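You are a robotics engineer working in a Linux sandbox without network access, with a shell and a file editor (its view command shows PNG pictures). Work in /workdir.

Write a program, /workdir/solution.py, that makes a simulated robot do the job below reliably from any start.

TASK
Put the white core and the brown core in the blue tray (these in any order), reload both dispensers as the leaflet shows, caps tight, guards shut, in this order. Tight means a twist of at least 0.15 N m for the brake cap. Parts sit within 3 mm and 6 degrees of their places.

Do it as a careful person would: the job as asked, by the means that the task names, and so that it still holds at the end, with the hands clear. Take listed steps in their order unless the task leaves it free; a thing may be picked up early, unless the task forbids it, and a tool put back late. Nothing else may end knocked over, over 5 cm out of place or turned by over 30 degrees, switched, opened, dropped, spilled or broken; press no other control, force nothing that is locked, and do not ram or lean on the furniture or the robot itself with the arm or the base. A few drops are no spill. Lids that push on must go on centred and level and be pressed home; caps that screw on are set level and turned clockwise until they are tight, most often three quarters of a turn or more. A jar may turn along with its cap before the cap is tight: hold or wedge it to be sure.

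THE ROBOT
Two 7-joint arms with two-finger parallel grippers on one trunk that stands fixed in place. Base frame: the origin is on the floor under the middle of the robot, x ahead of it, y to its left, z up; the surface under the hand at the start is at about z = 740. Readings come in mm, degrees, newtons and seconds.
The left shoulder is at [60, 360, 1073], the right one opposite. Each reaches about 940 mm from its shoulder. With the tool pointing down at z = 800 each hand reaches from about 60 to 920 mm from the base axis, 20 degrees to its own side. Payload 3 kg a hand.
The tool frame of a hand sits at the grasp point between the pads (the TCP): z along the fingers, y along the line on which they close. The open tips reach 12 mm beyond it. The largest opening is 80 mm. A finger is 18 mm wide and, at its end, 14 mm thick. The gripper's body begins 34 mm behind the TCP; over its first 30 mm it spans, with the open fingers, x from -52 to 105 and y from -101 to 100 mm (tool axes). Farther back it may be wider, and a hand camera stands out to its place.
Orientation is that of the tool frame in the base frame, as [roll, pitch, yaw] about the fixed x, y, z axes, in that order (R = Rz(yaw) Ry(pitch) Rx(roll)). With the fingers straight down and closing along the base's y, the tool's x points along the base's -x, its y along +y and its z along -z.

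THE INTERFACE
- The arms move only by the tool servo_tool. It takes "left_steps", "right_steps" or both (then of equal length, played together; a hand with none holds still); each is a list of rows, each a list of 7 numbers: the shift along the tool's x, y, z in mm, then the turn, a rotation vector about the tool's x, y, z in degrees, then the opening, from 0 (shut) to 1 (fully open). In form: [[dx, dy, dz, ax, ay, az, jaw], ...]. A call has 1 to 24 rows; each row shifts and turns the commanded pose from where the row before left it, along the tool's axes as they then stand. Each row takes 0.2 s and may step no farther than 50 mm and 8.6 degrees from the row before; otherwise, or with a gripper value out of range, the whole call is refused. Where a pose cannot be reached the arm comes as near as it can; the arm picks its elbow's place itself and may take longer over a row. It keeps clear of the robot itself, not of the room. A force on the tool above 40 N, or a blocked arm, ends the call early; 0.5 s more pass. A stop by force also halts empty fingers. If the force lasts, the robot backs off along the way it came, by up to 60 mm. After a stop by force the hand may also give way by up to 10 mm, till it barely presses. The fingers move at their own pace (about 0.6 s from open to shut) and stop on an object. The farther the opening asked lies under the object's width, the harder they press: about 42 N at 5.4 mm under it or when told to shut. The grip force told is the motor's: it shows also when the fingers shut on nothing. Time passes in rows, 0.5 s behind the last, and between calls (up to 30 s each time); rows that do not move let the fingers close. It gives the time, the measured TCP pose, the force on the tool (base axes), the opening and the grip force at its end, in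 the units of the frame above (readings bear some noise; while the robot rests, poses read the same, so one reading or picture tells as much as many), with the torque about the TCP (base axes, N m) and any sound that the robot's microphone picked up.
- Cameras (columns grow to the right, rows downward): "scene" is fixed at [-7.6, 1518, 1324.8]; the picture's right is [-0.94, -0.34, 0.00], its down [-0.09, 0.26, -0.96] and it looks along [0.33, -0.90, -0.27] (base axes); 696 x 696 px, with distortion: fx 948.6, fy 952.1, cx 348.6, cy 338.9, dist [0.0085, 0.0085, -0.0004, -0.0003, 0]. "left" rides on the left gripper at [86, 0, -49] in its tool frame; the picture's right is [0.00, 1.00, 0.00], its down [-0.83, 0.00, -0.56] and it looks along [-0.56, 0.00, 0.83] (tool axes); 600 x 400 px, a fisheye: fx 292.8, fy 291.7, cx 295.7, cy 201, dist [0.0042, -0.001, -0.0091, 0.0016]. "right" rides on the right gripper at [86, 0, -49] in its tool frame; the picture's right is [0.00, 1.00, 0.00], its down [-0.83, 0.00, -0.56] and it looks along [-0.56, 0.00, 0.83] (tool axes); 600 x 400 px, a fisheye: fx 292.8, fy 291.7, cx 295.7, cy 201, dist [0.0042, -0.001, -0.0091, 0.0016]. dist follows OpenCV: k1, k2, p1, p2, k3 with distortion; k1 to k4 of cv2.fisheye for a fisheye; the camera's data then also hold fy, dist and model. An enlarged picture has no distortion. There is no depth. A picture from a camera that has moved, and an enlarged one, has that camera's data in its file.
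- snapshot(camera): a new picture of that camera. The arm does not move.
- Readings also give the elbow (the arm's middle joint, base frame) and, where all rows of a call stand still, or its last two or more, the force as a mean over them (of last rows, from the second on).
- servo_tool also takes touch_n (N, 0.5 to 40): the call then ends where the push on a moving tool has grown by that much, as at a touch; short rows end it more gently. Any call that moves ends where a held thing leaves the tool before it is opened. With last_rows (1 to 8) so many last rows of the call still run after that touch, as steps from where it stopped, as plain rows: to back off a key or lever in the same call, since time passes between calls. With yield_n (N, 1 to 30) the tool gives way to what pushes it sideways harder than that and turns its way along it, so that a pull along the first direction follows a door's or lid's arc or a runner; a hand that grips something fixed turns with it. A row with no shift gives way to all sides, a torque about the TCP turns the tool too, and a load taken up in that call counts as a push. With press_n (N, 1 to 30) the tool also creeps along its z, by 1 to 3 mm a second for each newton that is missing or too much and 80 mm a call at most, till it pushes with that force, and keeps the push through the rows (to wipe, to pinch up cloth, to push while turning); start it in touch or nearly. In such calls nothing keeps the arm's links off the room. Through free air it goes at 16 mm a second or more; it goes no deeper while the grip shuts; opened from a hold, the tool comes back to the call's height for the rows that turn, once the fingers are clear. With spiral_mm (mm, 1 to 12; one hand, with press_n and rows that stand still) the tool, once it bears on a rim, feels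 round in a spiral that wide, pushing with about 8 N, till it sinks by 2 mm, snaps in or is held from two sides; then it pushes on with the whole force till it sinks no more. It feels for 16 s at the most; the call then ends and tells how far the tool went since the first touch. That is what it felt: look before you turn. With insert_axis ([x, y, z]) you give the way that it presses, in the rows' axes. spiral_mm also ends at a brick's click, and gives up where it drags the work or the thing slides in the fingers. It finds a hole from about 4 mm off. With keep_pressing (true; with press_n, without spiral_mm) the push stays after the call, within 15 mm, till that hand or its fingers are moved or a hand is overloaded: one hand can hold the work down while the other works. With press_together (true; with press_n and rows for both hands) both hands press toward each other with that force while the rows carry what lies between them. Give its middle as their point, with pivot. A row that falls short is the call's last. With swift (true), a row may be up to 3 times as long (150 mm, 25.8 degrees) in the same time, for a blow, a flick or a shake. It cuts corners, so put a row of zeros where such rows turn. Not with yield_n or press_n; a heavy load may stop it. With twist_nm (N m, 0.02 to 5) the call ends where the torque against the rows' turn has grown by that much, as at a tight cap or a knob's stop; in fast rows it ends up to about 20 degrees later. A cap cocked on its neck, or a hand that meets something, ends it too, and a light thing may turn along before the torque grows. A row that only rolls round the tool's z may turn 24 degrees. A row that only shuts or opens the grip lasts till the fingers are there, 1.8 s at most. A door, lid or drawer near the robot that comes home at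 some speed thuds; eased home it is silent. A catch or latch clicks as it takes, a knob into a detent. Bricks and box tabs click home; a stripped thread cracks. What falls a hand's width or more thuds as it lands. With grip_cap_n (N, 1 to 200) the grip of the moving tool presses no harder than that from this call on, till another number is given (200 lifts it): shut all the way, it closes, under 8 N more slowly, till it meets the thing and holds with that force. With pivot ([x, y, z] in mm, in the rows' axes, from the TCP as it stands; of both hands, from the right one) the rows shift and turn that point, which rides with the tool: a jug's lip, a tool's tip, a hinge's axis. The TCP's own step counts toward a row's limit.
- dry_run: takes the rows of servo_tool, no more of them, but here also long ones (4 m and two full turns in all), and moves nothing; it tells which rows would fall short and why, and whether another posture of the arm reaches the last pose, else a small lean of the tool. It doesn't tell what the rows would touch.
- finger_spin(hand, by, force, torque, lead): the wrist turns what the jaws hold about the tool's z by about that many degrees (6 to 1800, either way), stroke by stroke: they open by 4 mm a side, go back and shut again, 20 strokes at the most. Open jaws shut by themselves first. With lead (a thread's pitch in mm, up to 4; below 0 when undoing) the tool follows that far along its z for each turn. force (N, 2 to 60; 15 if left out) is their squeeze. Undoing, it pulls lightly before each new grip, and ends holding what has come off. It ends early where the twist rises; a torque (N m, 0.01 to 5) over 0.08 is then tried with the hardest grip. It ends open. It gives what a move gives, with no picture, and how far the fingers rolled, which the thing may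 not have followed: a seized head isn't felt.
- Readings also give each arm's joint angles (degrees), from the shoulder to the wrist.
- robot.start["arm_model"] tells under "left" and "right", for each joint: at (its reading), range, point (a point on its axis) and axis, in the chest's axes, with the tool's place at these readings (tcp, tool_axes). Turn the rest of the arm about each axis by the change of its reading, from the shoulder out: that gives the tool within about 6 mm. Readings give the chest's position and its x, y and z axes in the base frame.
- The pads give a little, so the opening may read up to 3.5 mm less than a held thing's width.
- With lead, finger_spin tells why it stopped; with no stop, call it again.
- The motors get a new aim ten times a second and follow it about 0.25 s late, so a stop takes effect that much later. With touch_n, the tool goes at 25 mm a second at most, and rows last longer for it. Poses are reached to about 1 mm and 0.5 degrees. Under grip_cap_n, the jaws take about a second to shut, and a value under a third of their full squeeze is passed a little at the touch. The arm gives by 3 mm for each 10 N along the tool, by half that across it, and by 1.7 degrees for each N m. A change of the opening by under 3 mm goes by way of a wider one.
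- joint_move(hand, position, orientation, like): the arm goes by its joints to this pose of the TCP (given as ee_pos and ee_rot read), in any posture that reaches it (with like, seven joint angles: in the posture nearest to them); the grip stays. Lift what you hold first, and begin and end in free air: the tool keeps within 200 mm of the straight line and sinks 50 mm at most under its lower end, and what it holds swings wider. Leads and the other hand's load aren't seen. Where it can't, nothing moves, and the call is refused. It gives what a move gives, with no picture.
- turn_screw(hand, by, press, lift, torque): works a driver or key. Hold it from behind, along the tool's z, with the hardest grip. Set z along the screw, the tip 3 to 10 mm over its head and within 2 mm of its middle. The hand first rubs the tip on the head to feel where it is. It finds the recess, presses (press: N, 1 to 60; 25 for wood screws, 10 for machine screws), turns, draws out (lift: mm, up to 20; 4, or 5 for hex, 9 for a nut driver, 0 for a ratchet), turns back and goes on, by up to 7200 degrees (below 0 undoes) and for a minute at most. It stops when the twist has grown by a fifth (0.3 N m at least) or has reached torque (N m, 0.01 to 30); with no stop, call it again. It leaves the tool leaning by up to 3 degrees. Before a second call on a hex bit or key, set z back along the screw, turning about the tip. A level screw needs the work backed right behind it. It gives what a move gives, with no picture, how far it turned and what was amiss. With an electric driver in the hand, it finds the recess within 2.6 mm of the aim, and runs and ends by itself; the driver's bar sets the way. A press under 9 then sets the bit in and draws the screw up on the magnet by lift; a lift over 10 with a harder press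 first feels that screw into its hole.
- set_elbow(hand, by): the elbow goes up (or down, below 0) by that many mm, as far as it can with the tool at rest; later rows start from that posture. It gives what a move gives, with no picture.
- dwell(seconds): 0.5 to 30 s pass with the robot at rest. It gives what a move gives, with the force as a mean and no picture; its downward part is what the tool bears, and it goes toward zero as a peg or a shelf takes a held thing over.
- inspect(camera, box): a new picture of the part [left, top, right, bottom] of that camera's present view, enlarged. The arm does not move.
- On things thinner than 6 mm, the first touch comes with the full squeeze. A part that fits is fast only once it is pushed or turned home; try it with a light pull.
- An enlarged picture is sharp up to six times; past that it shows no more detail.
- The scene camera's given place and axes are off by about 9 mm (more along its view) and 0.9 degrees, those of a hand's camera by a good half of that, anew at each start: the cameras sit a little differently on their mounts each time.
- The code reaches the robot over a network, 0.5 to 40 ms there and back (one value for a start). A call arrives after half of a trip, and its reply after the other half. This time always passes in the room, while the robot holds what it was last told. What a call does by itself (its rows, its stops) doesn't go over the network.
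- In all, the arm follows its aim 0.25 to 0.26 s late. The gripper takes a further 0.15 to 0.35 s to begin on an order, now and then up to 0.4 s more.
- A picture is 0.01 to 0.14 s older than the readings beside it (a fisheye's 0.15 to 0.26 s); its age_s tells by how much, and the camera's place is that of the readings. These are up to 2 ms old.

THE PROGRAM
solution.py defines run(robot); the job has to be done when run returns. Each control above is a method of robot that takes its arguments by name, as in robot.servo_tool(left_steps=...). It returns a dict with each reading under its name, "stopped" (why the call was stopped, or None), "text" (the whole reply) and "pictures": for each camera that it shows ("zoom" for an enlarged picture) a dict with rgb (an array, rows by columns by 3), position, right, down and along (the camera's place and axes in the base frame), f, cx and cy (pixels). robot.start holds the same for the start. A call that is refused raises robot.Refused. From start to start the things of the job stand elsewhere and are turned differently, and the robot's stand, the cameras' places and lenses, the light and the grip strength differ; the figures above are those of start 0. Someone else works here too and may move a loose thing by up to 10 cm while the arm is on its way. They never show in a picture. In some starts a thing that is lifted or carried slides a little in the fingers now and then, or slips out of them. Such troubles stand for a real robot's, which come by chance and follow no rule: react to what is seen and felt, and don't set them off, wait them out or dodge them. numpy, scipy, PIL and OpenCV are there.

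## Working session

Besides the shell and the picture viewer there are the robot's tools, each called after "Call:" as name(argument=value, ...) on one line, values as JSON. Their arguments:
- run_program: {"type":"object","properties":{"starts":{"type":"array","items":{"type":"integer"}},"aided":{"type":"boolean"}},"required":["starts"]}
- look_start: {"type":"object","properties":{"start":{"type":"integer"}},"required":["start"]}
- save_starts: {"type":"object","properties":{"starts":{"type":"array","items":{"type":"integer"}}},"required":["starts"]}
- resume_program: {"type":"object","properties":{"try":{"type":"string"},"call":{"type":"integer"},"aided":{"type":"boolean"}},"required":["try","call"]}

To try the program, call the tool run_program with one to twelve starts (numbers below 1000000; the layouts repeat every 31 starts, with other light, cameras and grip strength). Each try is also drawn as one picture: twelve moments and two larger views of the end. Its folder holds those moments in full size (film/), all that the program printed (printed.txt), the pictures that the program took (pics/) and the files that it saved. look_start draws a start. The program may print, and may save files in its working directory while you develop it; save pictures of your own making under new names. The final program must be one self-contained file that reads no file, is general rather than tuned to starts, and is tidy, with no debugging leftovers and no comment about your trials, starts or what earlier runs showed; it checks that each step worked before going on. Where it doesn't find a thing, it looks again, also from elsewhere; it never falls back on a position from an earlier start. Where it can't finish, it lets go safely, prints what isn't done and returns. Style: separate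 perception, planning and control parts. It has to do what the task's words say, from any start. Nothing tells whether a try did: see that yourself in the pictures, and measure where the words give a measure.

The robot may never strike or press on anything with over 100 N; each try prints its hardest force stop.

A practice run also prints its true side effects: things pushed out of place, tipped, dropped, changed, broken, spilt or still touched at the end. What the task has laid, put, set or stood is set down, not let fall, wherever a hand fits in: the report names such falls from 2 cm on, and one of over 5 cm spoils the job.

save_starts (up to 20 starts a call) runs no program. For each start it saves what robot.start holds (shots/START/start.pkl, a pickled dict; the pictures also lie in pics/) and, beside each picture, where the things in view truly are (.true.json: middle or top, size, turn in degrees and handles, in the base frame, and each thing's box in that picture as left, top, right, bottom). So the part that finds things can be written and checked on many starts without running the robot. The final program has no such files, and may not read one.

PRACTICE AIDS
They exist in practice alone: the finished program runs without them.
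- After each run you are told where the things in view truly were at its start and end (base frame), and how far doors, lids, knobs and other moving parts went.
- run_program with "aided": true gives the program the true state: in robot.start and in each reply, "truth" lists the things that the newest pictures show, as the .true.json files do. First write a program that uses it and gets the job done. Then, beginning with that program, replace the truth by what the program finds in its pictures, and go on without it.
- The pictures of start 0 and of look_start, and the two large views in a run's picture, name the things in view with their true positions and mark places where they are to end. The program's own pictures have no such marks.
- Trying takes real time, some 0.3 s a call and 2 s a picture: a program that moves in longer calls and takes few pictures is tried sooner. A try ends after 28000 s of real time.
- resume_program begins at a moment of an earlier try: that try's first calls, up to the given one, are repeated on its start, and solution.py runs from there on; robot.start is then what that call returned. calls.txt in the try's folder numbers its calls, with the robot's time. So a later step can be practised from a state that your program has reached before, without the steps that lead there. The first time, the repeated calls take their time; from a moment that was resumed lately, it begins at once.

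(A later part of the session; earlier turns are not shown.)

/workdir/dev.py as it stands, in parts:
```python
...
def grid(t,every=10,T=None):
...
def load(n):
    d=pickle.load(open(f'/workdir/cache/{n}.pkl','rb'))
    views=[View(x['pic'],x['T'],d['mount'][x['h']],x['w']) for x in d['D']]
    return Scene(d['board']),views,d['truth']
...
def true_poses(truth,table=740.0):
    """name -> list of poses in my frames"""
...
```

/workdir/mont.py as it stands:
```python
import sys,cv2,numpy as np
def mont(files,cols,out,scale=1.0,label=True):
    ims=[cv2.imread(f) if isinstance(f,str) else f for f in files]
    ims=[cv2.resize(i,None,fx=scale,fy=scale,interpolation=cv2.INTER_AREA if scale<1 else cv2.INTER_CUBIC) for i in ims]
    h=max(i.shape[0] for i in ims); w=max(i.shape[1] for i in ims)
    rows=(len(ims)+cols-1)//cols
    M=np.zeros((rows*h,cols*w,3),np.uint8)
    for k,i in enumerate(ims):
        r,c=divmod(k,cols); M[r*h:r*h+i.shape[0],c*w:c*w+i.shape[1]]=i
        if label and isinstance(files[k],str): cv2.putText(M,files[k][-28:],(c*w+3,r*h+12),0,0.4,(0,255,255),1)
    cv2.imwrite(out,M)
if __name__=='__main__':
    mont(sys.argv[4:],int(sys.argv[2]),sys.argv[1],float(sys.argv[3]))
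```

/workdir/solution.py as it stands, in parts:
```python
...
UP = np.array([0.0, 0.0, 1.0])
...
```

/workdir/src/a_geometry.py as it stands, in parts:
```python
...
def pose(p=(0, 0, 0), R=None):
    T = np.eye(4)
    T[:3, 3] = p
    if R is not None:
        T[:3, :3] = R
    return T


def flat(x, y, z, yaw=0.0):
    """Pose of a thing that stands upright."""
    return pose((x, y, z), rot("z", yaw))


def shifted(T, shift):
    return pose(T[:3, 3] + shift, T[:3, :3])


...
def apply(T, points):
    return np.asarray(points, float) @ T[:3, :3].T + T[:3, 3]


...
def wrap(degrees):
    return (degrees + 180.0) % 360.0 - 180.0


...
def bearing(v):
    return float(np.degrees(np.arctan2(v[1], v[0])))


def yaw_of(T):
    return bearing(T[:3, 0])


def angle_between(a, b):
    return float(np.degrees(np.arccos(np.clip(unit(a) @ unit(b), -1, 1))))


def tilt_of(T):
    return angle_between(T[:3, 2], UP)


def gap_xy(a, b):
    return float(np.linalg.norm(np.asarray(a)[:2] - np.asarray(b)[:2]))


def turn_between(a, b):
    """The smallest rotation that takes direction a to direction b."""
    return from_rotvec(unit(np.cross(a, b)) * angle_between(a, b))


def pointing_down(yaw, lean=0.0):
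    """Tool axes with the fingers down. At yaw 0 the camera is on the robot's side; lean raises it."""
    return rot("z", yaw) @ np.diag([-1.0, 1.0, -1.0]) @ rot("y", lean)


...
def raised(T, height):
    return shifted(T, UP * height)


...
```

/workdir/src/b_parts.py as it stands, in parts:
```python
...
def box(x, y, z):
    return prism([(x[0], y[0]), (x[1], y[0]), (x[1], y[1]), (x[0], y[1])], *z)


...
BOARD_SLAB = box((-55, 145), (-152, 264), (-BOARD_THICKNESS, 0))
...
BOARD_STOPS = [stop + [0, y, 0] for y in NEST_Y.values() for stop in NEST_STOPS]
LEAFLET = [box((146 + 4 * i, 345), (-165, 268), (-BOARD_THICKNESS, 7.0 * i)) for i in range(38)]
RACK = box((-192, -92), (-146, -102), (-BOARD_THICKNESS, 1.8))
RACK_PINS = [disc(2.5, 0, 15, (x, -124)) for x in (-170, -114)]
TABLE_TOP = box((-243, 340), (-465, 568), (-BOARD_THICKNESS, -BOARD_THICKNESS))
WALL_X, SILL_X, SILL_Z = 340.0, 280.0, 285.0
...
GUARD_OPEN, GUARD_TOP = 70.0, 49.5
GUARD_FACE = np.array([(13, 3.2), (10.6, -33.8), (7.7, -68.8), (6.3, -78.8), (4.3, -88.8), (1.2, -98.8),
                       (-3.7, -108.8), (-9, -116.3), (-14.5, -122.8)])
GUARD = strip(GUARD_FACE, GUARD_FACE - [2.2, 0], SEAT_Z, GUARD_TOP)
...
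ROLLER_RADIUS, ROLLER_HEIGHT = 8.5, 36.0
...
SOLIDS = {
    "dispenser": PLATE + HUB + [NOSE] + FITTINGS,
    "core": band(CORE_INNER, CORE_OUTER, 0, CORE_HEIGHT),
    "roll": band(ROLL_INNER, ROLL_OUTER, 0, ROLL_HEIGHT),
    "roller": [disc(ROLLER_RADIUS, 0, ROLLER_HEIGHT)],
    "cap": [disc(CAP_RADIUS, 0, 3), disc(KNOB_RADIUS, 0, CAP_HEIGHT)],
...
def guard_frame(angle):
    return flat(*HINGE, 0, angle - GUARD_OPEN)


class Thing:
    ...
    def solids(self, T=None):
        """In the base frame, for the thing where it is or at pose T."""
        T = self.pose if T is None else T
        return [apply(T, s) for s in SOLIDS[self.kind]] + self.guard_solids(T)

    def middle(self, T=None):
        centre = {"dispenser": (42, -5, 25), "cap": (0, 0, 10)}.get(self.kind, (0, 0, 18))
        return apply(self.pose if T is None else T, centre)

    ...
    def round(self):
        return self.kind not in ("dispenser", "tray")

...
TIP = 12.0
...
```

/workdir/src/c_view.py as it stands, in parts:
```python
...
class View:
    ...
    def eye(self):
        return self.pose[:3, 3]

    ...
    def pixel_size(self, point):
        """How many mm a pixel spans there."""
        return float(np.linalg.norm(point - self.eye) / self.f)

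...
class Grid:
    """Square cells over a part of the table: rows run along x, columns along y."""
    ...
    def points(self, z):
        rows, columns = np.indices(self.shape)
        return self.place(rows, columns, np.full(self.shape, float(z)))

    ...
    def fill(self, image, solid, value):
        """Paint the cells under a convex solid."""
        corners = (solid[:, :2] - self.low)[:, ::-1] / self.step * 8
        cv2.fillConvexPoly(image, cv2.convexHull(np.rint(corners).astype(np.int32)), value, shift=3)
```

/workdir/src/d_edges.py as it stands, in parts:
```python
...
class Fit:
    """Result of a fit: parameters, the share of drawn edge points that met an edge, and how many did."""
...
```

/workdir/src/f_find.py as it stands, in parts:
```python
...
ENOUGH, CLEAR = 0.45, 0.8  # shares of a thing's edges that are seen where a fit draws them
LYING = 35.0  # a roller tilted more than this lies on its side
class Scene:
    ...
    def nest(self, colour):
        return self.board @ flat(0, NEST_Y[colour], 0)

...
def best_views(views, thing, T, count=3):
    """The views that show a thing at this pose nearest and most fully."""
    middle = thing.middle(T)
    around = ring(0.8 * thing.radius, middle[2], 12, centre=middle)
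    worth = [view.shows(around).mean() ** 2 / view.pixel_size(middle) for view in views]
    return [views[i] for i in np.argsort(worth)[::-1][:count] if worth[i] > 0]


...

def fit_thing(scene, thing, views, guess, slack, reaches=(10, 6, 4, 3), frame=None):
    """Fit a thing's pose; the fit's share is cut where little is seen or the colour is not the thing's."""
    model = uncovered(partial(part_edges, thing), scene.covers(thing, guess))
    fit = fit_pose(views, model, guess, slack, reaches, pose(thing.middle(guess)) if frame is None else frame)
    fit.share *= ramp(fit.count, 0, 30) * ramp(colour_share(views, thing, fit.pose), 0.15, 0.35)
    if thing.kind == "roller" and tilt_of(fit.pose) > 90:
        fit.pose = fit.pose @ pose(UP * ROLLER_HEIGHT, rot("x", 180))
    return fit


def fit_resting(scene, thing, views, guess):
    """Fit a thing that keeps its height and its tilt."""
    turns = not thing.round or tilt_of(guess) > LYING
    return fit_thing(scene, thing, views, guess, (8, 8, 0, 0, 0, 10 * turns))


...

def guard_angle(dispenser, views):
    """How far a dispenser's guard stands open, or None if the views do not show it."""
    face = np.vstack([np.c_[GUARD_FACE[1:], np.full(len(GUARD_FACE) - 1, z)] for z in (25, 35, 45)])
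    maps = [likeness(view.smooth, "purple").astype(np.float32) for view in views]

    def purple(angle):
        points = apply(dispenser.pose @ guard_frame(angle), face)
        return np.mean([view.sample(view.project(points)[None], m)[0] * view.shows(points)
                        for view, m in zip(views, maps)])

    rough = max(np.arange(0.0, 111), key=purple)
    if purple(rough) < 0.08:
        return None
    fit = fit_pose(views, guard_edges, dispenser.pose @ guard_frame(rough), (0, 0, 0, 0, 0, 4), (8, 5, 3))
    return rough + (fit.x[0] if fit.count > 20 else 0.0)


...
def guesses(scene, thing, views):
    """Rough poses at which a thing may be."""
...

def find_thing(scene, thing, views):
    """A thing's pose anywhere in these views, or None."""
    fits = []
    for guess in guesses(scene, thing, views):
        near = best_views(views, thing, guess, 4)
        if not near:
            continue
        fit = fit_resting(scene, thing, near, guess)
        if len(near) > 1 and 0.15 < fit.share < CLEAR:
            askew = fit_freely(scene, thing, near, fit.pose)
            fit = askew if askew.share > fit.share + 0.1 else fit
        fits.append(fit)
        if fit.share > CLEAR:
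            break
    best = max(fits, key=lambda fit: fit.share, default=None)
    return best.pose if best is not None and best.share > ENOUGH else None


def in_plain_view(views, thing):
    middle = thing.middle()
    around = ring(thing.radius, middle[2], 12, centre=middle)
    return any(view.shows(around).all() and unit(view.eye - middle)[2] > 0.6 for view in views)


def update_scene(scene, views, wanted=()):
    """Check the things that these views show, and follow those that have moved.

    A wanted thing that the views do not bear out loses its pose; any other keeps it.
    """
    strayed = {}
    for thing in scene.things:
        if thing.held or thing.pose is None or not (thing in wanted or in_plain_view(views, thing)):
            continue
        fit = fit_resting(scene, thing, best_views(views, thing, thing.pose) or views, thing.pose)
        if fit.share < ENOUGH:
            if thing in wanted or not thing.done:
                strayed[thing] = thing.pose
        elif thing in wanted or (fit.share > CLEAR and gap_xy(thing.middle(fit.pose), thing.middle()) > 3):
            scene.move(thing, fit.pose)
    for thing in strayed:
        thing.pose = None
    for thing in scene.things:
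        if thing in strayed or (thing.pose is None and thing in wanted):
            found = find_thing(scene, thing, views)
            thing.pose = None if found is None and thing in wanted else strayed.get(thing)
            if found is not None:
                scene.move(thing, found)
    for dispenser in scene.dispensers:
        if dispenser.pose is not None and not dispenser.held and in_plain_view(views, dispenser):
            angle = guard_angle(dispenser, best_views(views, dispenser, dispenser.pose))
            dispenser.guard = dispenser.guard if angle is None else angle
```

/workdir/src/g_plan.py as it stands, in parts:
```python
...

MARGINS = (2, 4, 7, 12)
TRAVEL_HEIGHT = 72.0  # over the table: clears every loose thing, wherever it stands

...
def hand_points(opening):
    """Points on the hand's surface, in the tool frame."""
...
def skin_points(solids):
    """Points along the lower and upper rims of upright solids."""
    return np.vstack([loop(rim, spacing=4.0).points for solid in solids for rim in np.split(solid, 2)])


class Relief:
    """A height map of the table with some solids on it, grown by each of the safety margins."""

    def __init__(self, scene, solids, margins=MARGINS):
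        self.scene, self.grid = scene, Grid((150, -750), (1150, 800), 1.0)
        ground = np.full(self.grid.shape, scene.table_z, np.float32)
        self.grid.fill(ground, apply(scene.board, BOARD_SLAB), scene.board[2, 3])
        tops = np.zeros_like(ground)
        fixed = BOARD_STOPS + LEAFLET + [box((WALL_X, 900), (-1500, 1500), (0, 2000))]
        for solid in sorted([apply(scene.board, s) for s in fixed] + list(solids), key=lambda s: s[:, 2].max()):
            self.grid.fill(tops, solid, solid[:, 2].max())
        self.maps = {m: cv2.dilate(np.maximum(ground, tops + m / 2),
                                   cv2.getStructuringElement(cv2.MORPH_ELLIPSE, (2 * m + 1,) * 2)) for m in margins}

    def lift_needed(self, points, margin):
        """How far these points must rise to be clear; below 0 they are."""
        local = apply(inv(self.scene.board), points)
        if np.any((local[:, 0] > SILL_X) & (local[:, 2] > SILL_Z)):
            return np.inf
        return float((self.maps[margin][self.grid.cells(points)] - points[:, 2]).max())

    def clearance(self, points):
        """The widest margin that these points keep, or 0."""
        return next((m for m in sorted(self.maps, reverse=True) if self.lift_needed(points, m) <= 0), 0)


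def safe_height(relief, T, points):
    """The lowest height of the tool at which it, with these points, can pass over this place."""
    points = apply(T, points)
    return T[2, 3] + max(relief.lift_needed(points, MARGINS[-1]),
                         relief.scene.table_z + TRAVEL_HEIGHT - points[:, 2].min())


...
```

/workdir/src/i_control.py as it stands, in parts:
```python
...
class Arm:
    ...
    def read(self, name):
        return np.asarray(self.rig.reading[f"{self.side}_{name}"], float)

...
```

```bash
cd /workdir; python - <<'E'
s=open('src/f_find.py').read()
a=s.index('def fit_resting'); b=s.index('def guard_angle')
s=s[:a]+'''def best_of(fits):
    """The first clear one of these fits, or else the best."""
    best = Fit(None, 0.0, 0)
    for fit in fits:
        best = max(best, fit, key=lambda f: f.share)
        if best.share > CLEAR:
            break
    return best


def fit_resting(scene, thing, views, guess):
    """Fit a thing that keeps its height and its tilt."""
    lying = tilt_of(guess) > LYING
    slack = (8, 8, 0, 0, 0, 0 if thing.round and not lying else 10)
    starts = [(0, (5, 3, 3)), (0, (12, 7, 4, 3))] + lying * [(-5, (5, 3, 3)), (5, (5, 3, 3))]
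    return best_of(fit_thing(scene, thing, views, shifted(guess, along * guess[:3, 2] * [1, 1, 0]), slack, reaches)
                   for along, reaches in starts)


def fit_freely(scene, thing, views, guess):
    return best_of(fit_thing(scene, thing, views, guess, (8, 8, 5, 6, 6, 6), reaches)
                   for reaches in ((5, 4, 3), (12, 8, 6, 4, 3)))


def fit_in_hand(scene, thing, view):
    """Fit a thing between the pads, where it can have slid and swung."""
    slack = (4, 0.6, 3, 1, 4, 0 if thing.round else 4)
    reaches = [round(mm / view.pixel_size(view.tool[:3, 3])) + 2 for mm in (4, 2.5, 1.2, 0.6, 0.4)]
    return best_of(fit_thing(scene, thing, [view], shifted(thing.pose, view.tool[:3, :3] @ slide), slack, reaches,
                             view.tool) for slide in ((0, 0, 0), (0, 0, 6), (6, 0, 0), (-6, 0, 0), (0, 0, -6)))


'''+s[b:]
s=s.replace("def fit_thing(scene, thing, views, guess, slack, reaches=(10, 6, 4, 3), frame=None):","def fit_thing(scene, thing, views, guess, slack, reaches, frame=None):")
a=s.index('def find_thing'); b=s.index('def in_plain_view')
s=s[:a]+'''def find_thing(scene, thing, views):
    """A thing's pose anywhere in these views, or None."""
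    def fit_near(guess):
        near = best_views(views, thing, guess, 4)
        fit = fit_resting(scene, thing, near, guess)
        if len(near) > 1 and 0.15 < fit.share < CLEAR:
            askew = fit_freely(scene, thing, near, fit.pose)
            if askew.share > fit.share + 0.1:
                return askew
        return fit

    best = best_of(map(fit_near, guesses(scene, thing, views)))
    return best.pose if best.share > ENOUGH else None


'''+s[b:]
s=s.replace("if worth[i] > 0]","if worth[i] > 0] or views[:1]").replace("best_views(views, thing, thing.pose) or views,","best_views(views, thing, thing.pose),")
open('src/f_find.py','w').write(s)

s=open('src/g_plan.py').read()
s=s.replace('''MARGINS = (2, 4, 7, 12)
''','''MARGINS = {2: np.inf, 4: 1.0, 7: 0.3, 12: 0.1}  # with what it costs for a point of the hand to come within them
''').replace("MARGINS[-1]","max(MARGINS)")
s=s.replace('''    def __init__(self, scene, solids, margins=MARGINS):
        self.scene, self.grid = scene, Grid((150, -750), (1150, 800), 1.0)
        ground = np.full(self.grid.shape, scene.table_z, np.float32)
        self.grid.fill(ground, apply(scene.board, BOARD_SLAB), scene.board[2, 3])
        tops = np.zeros_like(ground)
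        fixed = BOARD_STOPS + LEAFLET + [box((WALL_X, 900), (-1500, 1500), (0, 2000))]
        for solid in sorted([apply(scene.board, s) for s in fixed] + list(solids), key=lambda s: s[:, 2].max()):
            self.grid.fill(tops, solid, solid[:, 2].max())
        self.maps = {m: cv2.dilate(np.maximum(ground, tops + m / 2),
                                   cv2.getStructuringElement(cv2.MORPH_ELLIPSE, (2 * m + 1,) * 2)) for m in margins}
''','''    def __init__(self, scene, solids):
        self.scene, self.grid = scene, Grid((150, -750), (1200, 800), 1.0)
        self.ground = np.full(self.grid.shape, scene.table_z, np.float32)
        for slab in scene.fixed([BOARD_SLAB, RACK]):
            self.grid.fill(self.ground, slab, slab[:, 2].max())
        self.tops = np.zeros_like(self.ground)
        fixed = BOARD_STOPS + RACK_PINS + LEAFLET + [box((WALL_X, 900), (-1500, 1500), (0, 2000))]
        for solid in sorted(scene.fixed(fixed) + list(solids), key=lambda s: s[:, 2].max()):
            self.grid.fill(self.tops, solid, solid[:, 2].max())
        self.maps = {m: cv2.dilate(np.maximum(self.ground, self.tops + m / 2),
                                   cv2.getStructuringElement(cv2.MORPH_ELLIPSE, (2 * m + 1,) * 2)) for m in MARGINS}

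    @classmethod
    def around(cls, scene, *left_out):
        """Of everything that stands on the table but these things."""
        return cls(scene, [solid for thing in scene.things if thing.pose is not None and not thing.held
                           and thing not in left_out for solid in thing.solids()])
''')
a=s.index('    def clearance'); b=s.index('def safe_height')
s=s[:a]+'''    def crowding(self, points):
        """What it costs to have the hand's points here; infinite where they would touch something."""
        cells = self.grid.cells(points)
        near = {m: np.count_nonzero(self.maps[m][cells] > points[:, 2]) for m in MARGINS}
        return sum(MARGINS[m] * np.sqrt(count) for m, count in near.items() if count)


'''+s[b:]
open('src/g_plan.py','w').write(s)
E
cat > src/h_moves.py <<'E'


# ======================================================================== planning: grips, places, pushes

LEANS = (0, 10, -10, 20, -20, 30, -30, 40)


class Grip:
    """How a kind of part is pinched: where in its frame, with what opening, and how wide it is there."""

    def __init__(self, point, opening, width):
        self.point, self.opening, self.width = np.array(point, float), opening, width


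GRIPS = {"core": Grip((0, 40.2, 28), 16, 4.7), "roll": Grip((0, 49, 28), 34, 22), "roller": Grip((0, 0, 29), 27, 16),
         "cap": Grip((0, 0, 16.5), 40, 29.5), "dispenser": Grip((0, 0, 40), 24, 13.5)}


def tip_depth(lean):
    """How far under the TCP the fingertips reach."""
    return TIP * np.cos(np.radians(lean)) + 9 * abs(np.sin(np.radians(lean)))


def holds(thing):
    """The ways to hold an upright thing, as (cost, tool pose in its frame)."""
    point = GRIPS[thing.kind].point
    for yaw, lean in product((0,) if thing.kind in ("roller", "cap") else (180, 0), LEANS):
        cost = (lean / 12) ** 2
        if thing.kind == "dispenser":
            # The camera has the best view from over the nose, but must not dip onto it.
            cost += 12 if yaw == 0 else np.inf if lean < -10 else 0
        yield cost, pose(point + UP * (tip_depth(lean) - TIP), pointing_down(yaw, lean))


def cheapest(options):
    """The (cost, ...) tuple with the least cost."""
    return min(options, key=lambda option: option[0], default=(np.inf, None))


def pose_cost(reach, relief, T, opening):
    spare = reach.spare(T)
    if spare < 0:
        return np.inf
    return relief.crowding(apply(T, hand_points(opening))) + (max(0.0, 40 - spare) / 20) ** 2


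def best_tool_pose(reach, relief, thing, places, hold):
    """The best (cost, tool pose) for a thing that is held in this way at one of these places."""
    turns = [flat(0, 0, 0, yaw) @ hold for yaw in (range(0, 360, 10) if thing.round else (0,))]
    return cheapest((pose_cost(reach, relief, place @ turn, GRIPS[thing.kind].opening), place @ turn)
                    for place in places for turn in turns)


def plan_pick(reaches, relief, thing, places):
    """(cost, arm's reach, tool pose) to take an upright thing so that the same grip sets it in one of the places."""
    best = (np.inf, None, None)
    for (cost, hold), reach in product(sorted(holds(thing), key=lambda h: h[0]), reaches):
        if cost < best[0]:
            taking, T = best_tool_pose(reach, relief, thing, [thing.pose], hold)
            if cost + taking < best[0]:
                best = cheapest([best, (cost + taking + best_tool_pose(reach, relief, thing, places, hold)[0], reach, T)])
    return best


def plan_pick_lying(reaches, relief, roller):
    """(cost, arm's reach, tool pose) to take a lying roller by one end, with the other end left free."""
    options = []
    for reach, sign, offset, extra in product(reaches, (1, -1), (13, 10, 7, 4, 0), (0, 10, -10, 20)):
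        free_end = sign * roller.pose[:3, 2]
        lean = angle_between(free_end, UP) - 90 + extra
        R = pointing_down(bearing(free_end), lean)
        T = pose(roller.middle() - offset * free_end - 3 * R[:, 2], R)
        opening = GRIPS["roller"].opening
        tips = apply(T, hand_points(opening))
        rise = max(0.0, relief.lift_needed(tips, min(MARGINS)) + 1.2)
        if rise < 6:
            cost = pose_cost(reach, relief, raised(T, rise), opening)
            options.append((cost + (13 - offset) + abs(extra) / 2 + rise, reach, raised(T, rise)))
    return cheapest(options + [(np.inf, None, None)])


def plan_handover(scene, giver, roller_in_hand):
    """Tool poses of the hand that shows a roller's free end and of the hand that takes it there, end on."""
    show = pose((min(500.0, scene.board[0, 3] - 60), 0, scene.table_z + 130), pointing_down(-90 * giver.side, -45))
    roller = show @ roller_in_hand
    free_end = roller[:3, 2] * np.sign(roller[:3, 2] @ -show[:3, 0])
    R = pointing_down(90 * giver.side, -45)
    centre = apply(roller, UP * ROLLER_HEIGHT / 2)
    past_pads = max(24 - (centre - show[:3, 3]) @ free_end, GRIPS["roller"].point[2] - ROLLER_HEIGHT / 2)
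    return show, pose(centre + past_pads * free_end, turn_between(R[:, 2], -free_end) @ R)


class Goal:
    """Where a thing is to go: its seats in the frame of a base thing (or of the robot, with no base).

    entry is the height over the seat at which it first meets something, play how far off it may sit.
    """

    def __init__(self, name, base, seats, entry, play):
        self.name, self.base, self.seats, self.entry, self.play = name, base, seats, entry, play

    def places(self, scene, thing):
        """The seats that no other such thing has taken."""
        places = [seat if self.base is None else self.base.pose @ seat for seat in self.seats]
        taken = [t.pose[:3, 3] for t in scene.others(thing) if t.kind == thing.kind and t.done]
        return [T for T in places if all(gap_xy(T[:3, 3], p) > thing.radius for p in taken)]

    def met(self, scene, thing):
        return any(gap_xy(T[:3, 3], thing.pose[:3, 3]) <= self.play and abs(T[2, 3] - thing.pose[2, 3]) < 4
                   and tilt_of(thing.pose) < 5 and (thing.round or abs(wrap(yaw_of(T) - yaw_of(thing.pose))) < 3)
                   for T in self.places(scene, thing))


def nest_solids(scene, colour):
    """What a dispenser covers in its nest, however far its guard swings open."""
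    guards = [apply(guard_frame(angle), solid) for angle in range(40, 96, 5) for solid in GUARD]
    return [apply(scene.nest(colour), solid) for solid in SOLIDS["dispenser"] + guards]


def in_nest(scene, dispenser):
    """Loose things that stand where a dispenser is to go, or too near it."""
    rim = skin_points(nest_solids(scene, dispenser.colour))[:, :2]
    return [t for t in scene.others(dispenser) if t.round and not t.done
            and np.linalg.norm(rim - t.middle()[:2], axis=1).min() < t.radius + 10]


def free_places(scene, relief, reaches, thing, near, keep_free=(), count=5):
    """Level places with room for a thing; first those that both arms reach, near a given point."""
    taken = (relief.tops > 0) | (cv2.morphologyEx(relief.ground, cv2.MORPH_GRADIENT, np.ones((3, 3))) > 0)
    table = np.zeros(relief.grid.shape, np.uint8)
    relief.grid.fill(table, apply(scene.board, TABLE_TOP), 1)
    for solid in [*keep_free, apply(scene.board, RACK)]:
        relief.grid.fill(table, solid, 0)
    room = cv2.distanceTransform(table * ~taken, cv2.DIST_L2, 5)
    options = []
    for row, column in np.argwhere(room[::8, ::8] > thing.radius) * 8:
        foot = relief.grid.place(row, column, float(relief.ground[row, column]))
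        place = shifted(flat(0, 0, 0), foot + (0 if thing.round else foot * 0 - thing.middle(np.eye(4)) * [1, 1, 0]))
        tool = raised(place, 30)
        stretch = max(gap_xy(foot, reach.shoulder) for reach in reaches)
        options.append((max(stretch, 760) + 0.1 * gap_xy(foot, near) - 2 * min(room[row, column] - thing.radius, 25),
                        place))
    places = []
    for _, place in sorted(options, key=lambda option: option[0]):
        if len(places) < count and all(gap_xy(place[:3, 3], p[:3, 3]) > 25 for p in places):
            places.append(place)
    return places


def guard_stroke(dispenser, R, along, angles):
    """Tool poses with axes R at which the shut fingertips just touch a guard's outer face, `along` from its hinge."""
    stroke = []
    for angle in angles:
        guard = dispenser.pose @ guard_frame(angle)
        hand = hand_points(0.0) @ R.T @ guard[:3, :3]
        z = GUARD_TOP - 13.5 - hand[:, 2].min()
        tips = hand[hand[:, 2] + z < GUARD_TOP + 1]
        face = np.interp(along - tips[:, 1], -GUARD_FACE[:, 1], GUARD_FACE[:, 0])
        stroke.append(pose(apply(guard, ((face - tips[:, 0]).max(), -along, z)), R))
    return stroke


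def plan_guard_push(reaches, scene, dispenser):
    """(cost, arm's reach, tool axes, distance from the hinge) for a push that shuts a guard."""
    others = [solid for t in scene.others(dispenser) for solid in t.solids()]
    relief = Relief(scene, others + [apply(dispenser.pose, solid) for solid in SOLIDS["dispenser"]])
    angles = np.linspace(dispenser.guard + 15, 15, 5)
    options = []
    for yaw, lean, along in product(range(0, 360, 15), (0, 10, -10, 20, -20, 28, 35), (60, 80, 100)):
        R = pointing_down(yaw, lean)
        stroke = guard_stroke(dispenser, R, along, angles)
        options += [(max(pose_cost(reach, relief, T, 0.0) for T in stroke) + (lean / 12) ** 2 + abs(along - 70) / 20,
                     reach, R, along) for reach in reaches]
    return cheapest(options)
E
cat > t11.py <<'E'
from dev import *
import time
def truth_scene(n):
    """scene from the truth of a saved start"""
    st=pickle.load(open(f'shots/{n}/start.pkl','rb'))
    tr={}
    for f in glob.glob(f'shots/{n}/pics/*.true.json'):
        j=json.load(open(f)); j=j if isinstance(j,list) else j.get('things',j)
        for t in j:
            c=t.get('centre',t.get('top')); tr[(t['name'],round(c[0]),round(c[1]))]=t
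    return st,list(tr.values())
if __name__=='__main__':
    for n in range(31):
        st,tr=truth_scene(n); P=true_poses(tr)
        print(n,{k:len(v) for k,v in P.items() if len(v)!=(2 if k[0:2] in('gr','bl') and k!='blue tray' else 1)},len(P),[(t['centre'],t['yaw'],t['tilt']) for t in tr if t['name']=='pressure roller' and t['tilt']>5],[t['centre'] for t in tr if t['name']=='leaflet'])
E
python t11.py; python -c "
import pickle
st=pickle.load(open('/workdir/shots/3/start.pkl','rb')); print(st['arm_model']['left']['point'][0],st['arm_model']['right']['point'][0],st['chest position'])"
```

```text
0 {} 9 [([562.0, 32.0, 748.0], 88.0, 90)] [[890.0, -83.0, 873.0]]
1 {} 9 [] []
2 {} 9 [] []
3 {} 9 [] []
4 {} 9 [] [[795.0, -23.0, 873.0]]
5 {} 9 [] [[844.0, -80.0, 873.0]]
6 {} 9 [] [[891.0, 23.0, 873.0]]
7 {} 9 [] []
8 {} 9 [] []
9 {} 9 [] []
10 {} 9 [([607.0, -150.0, 748.0], -157.0, 90)] [[944.0, 70.0, 873.0]]
11 {} 9 [] [[897.0, -18.0, 873.0]]
12 {} 9 [] [[944.0, 70.0, 873.0]]
13 {} 9 [] [[794.0, -30.0, 873.0]]
14 {} 9 [] [[894.0, -30.0, 873.0]]
15 {} 9 [] []
16 {} 9 [] [[894.0, 20.0, 873.0]]
17 {} 9 [] []
18 {} 9 [] [[794.0, -30.0, 873.0]]
19 {} 9 [] [[794.0, -30.0, 873.0]]
20 {} 9 [] [[944.0, 20.0, 873.0]]
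21 {} 9 [] []
22 {} 9 [] [[895.0, -20.0, 873.0]]
23 {} 9 [] []
24 {} 9 [] []
25 {} 9 [] []
26 {} 9 [] []
27 {} 9 [] []
28 {} 9 [] [[844.0, -80.0, 873.0]]
29 {} 9 [] [[893.0, 24.0, 873.0]]
30 {} 9 [([571.0, -232.0, 754.0], -85.0, 68)] []
[60.0, 360.0, 0.0] [60.0, -360.0, 0.0] [0.0, -0.2, 1073.1]
```

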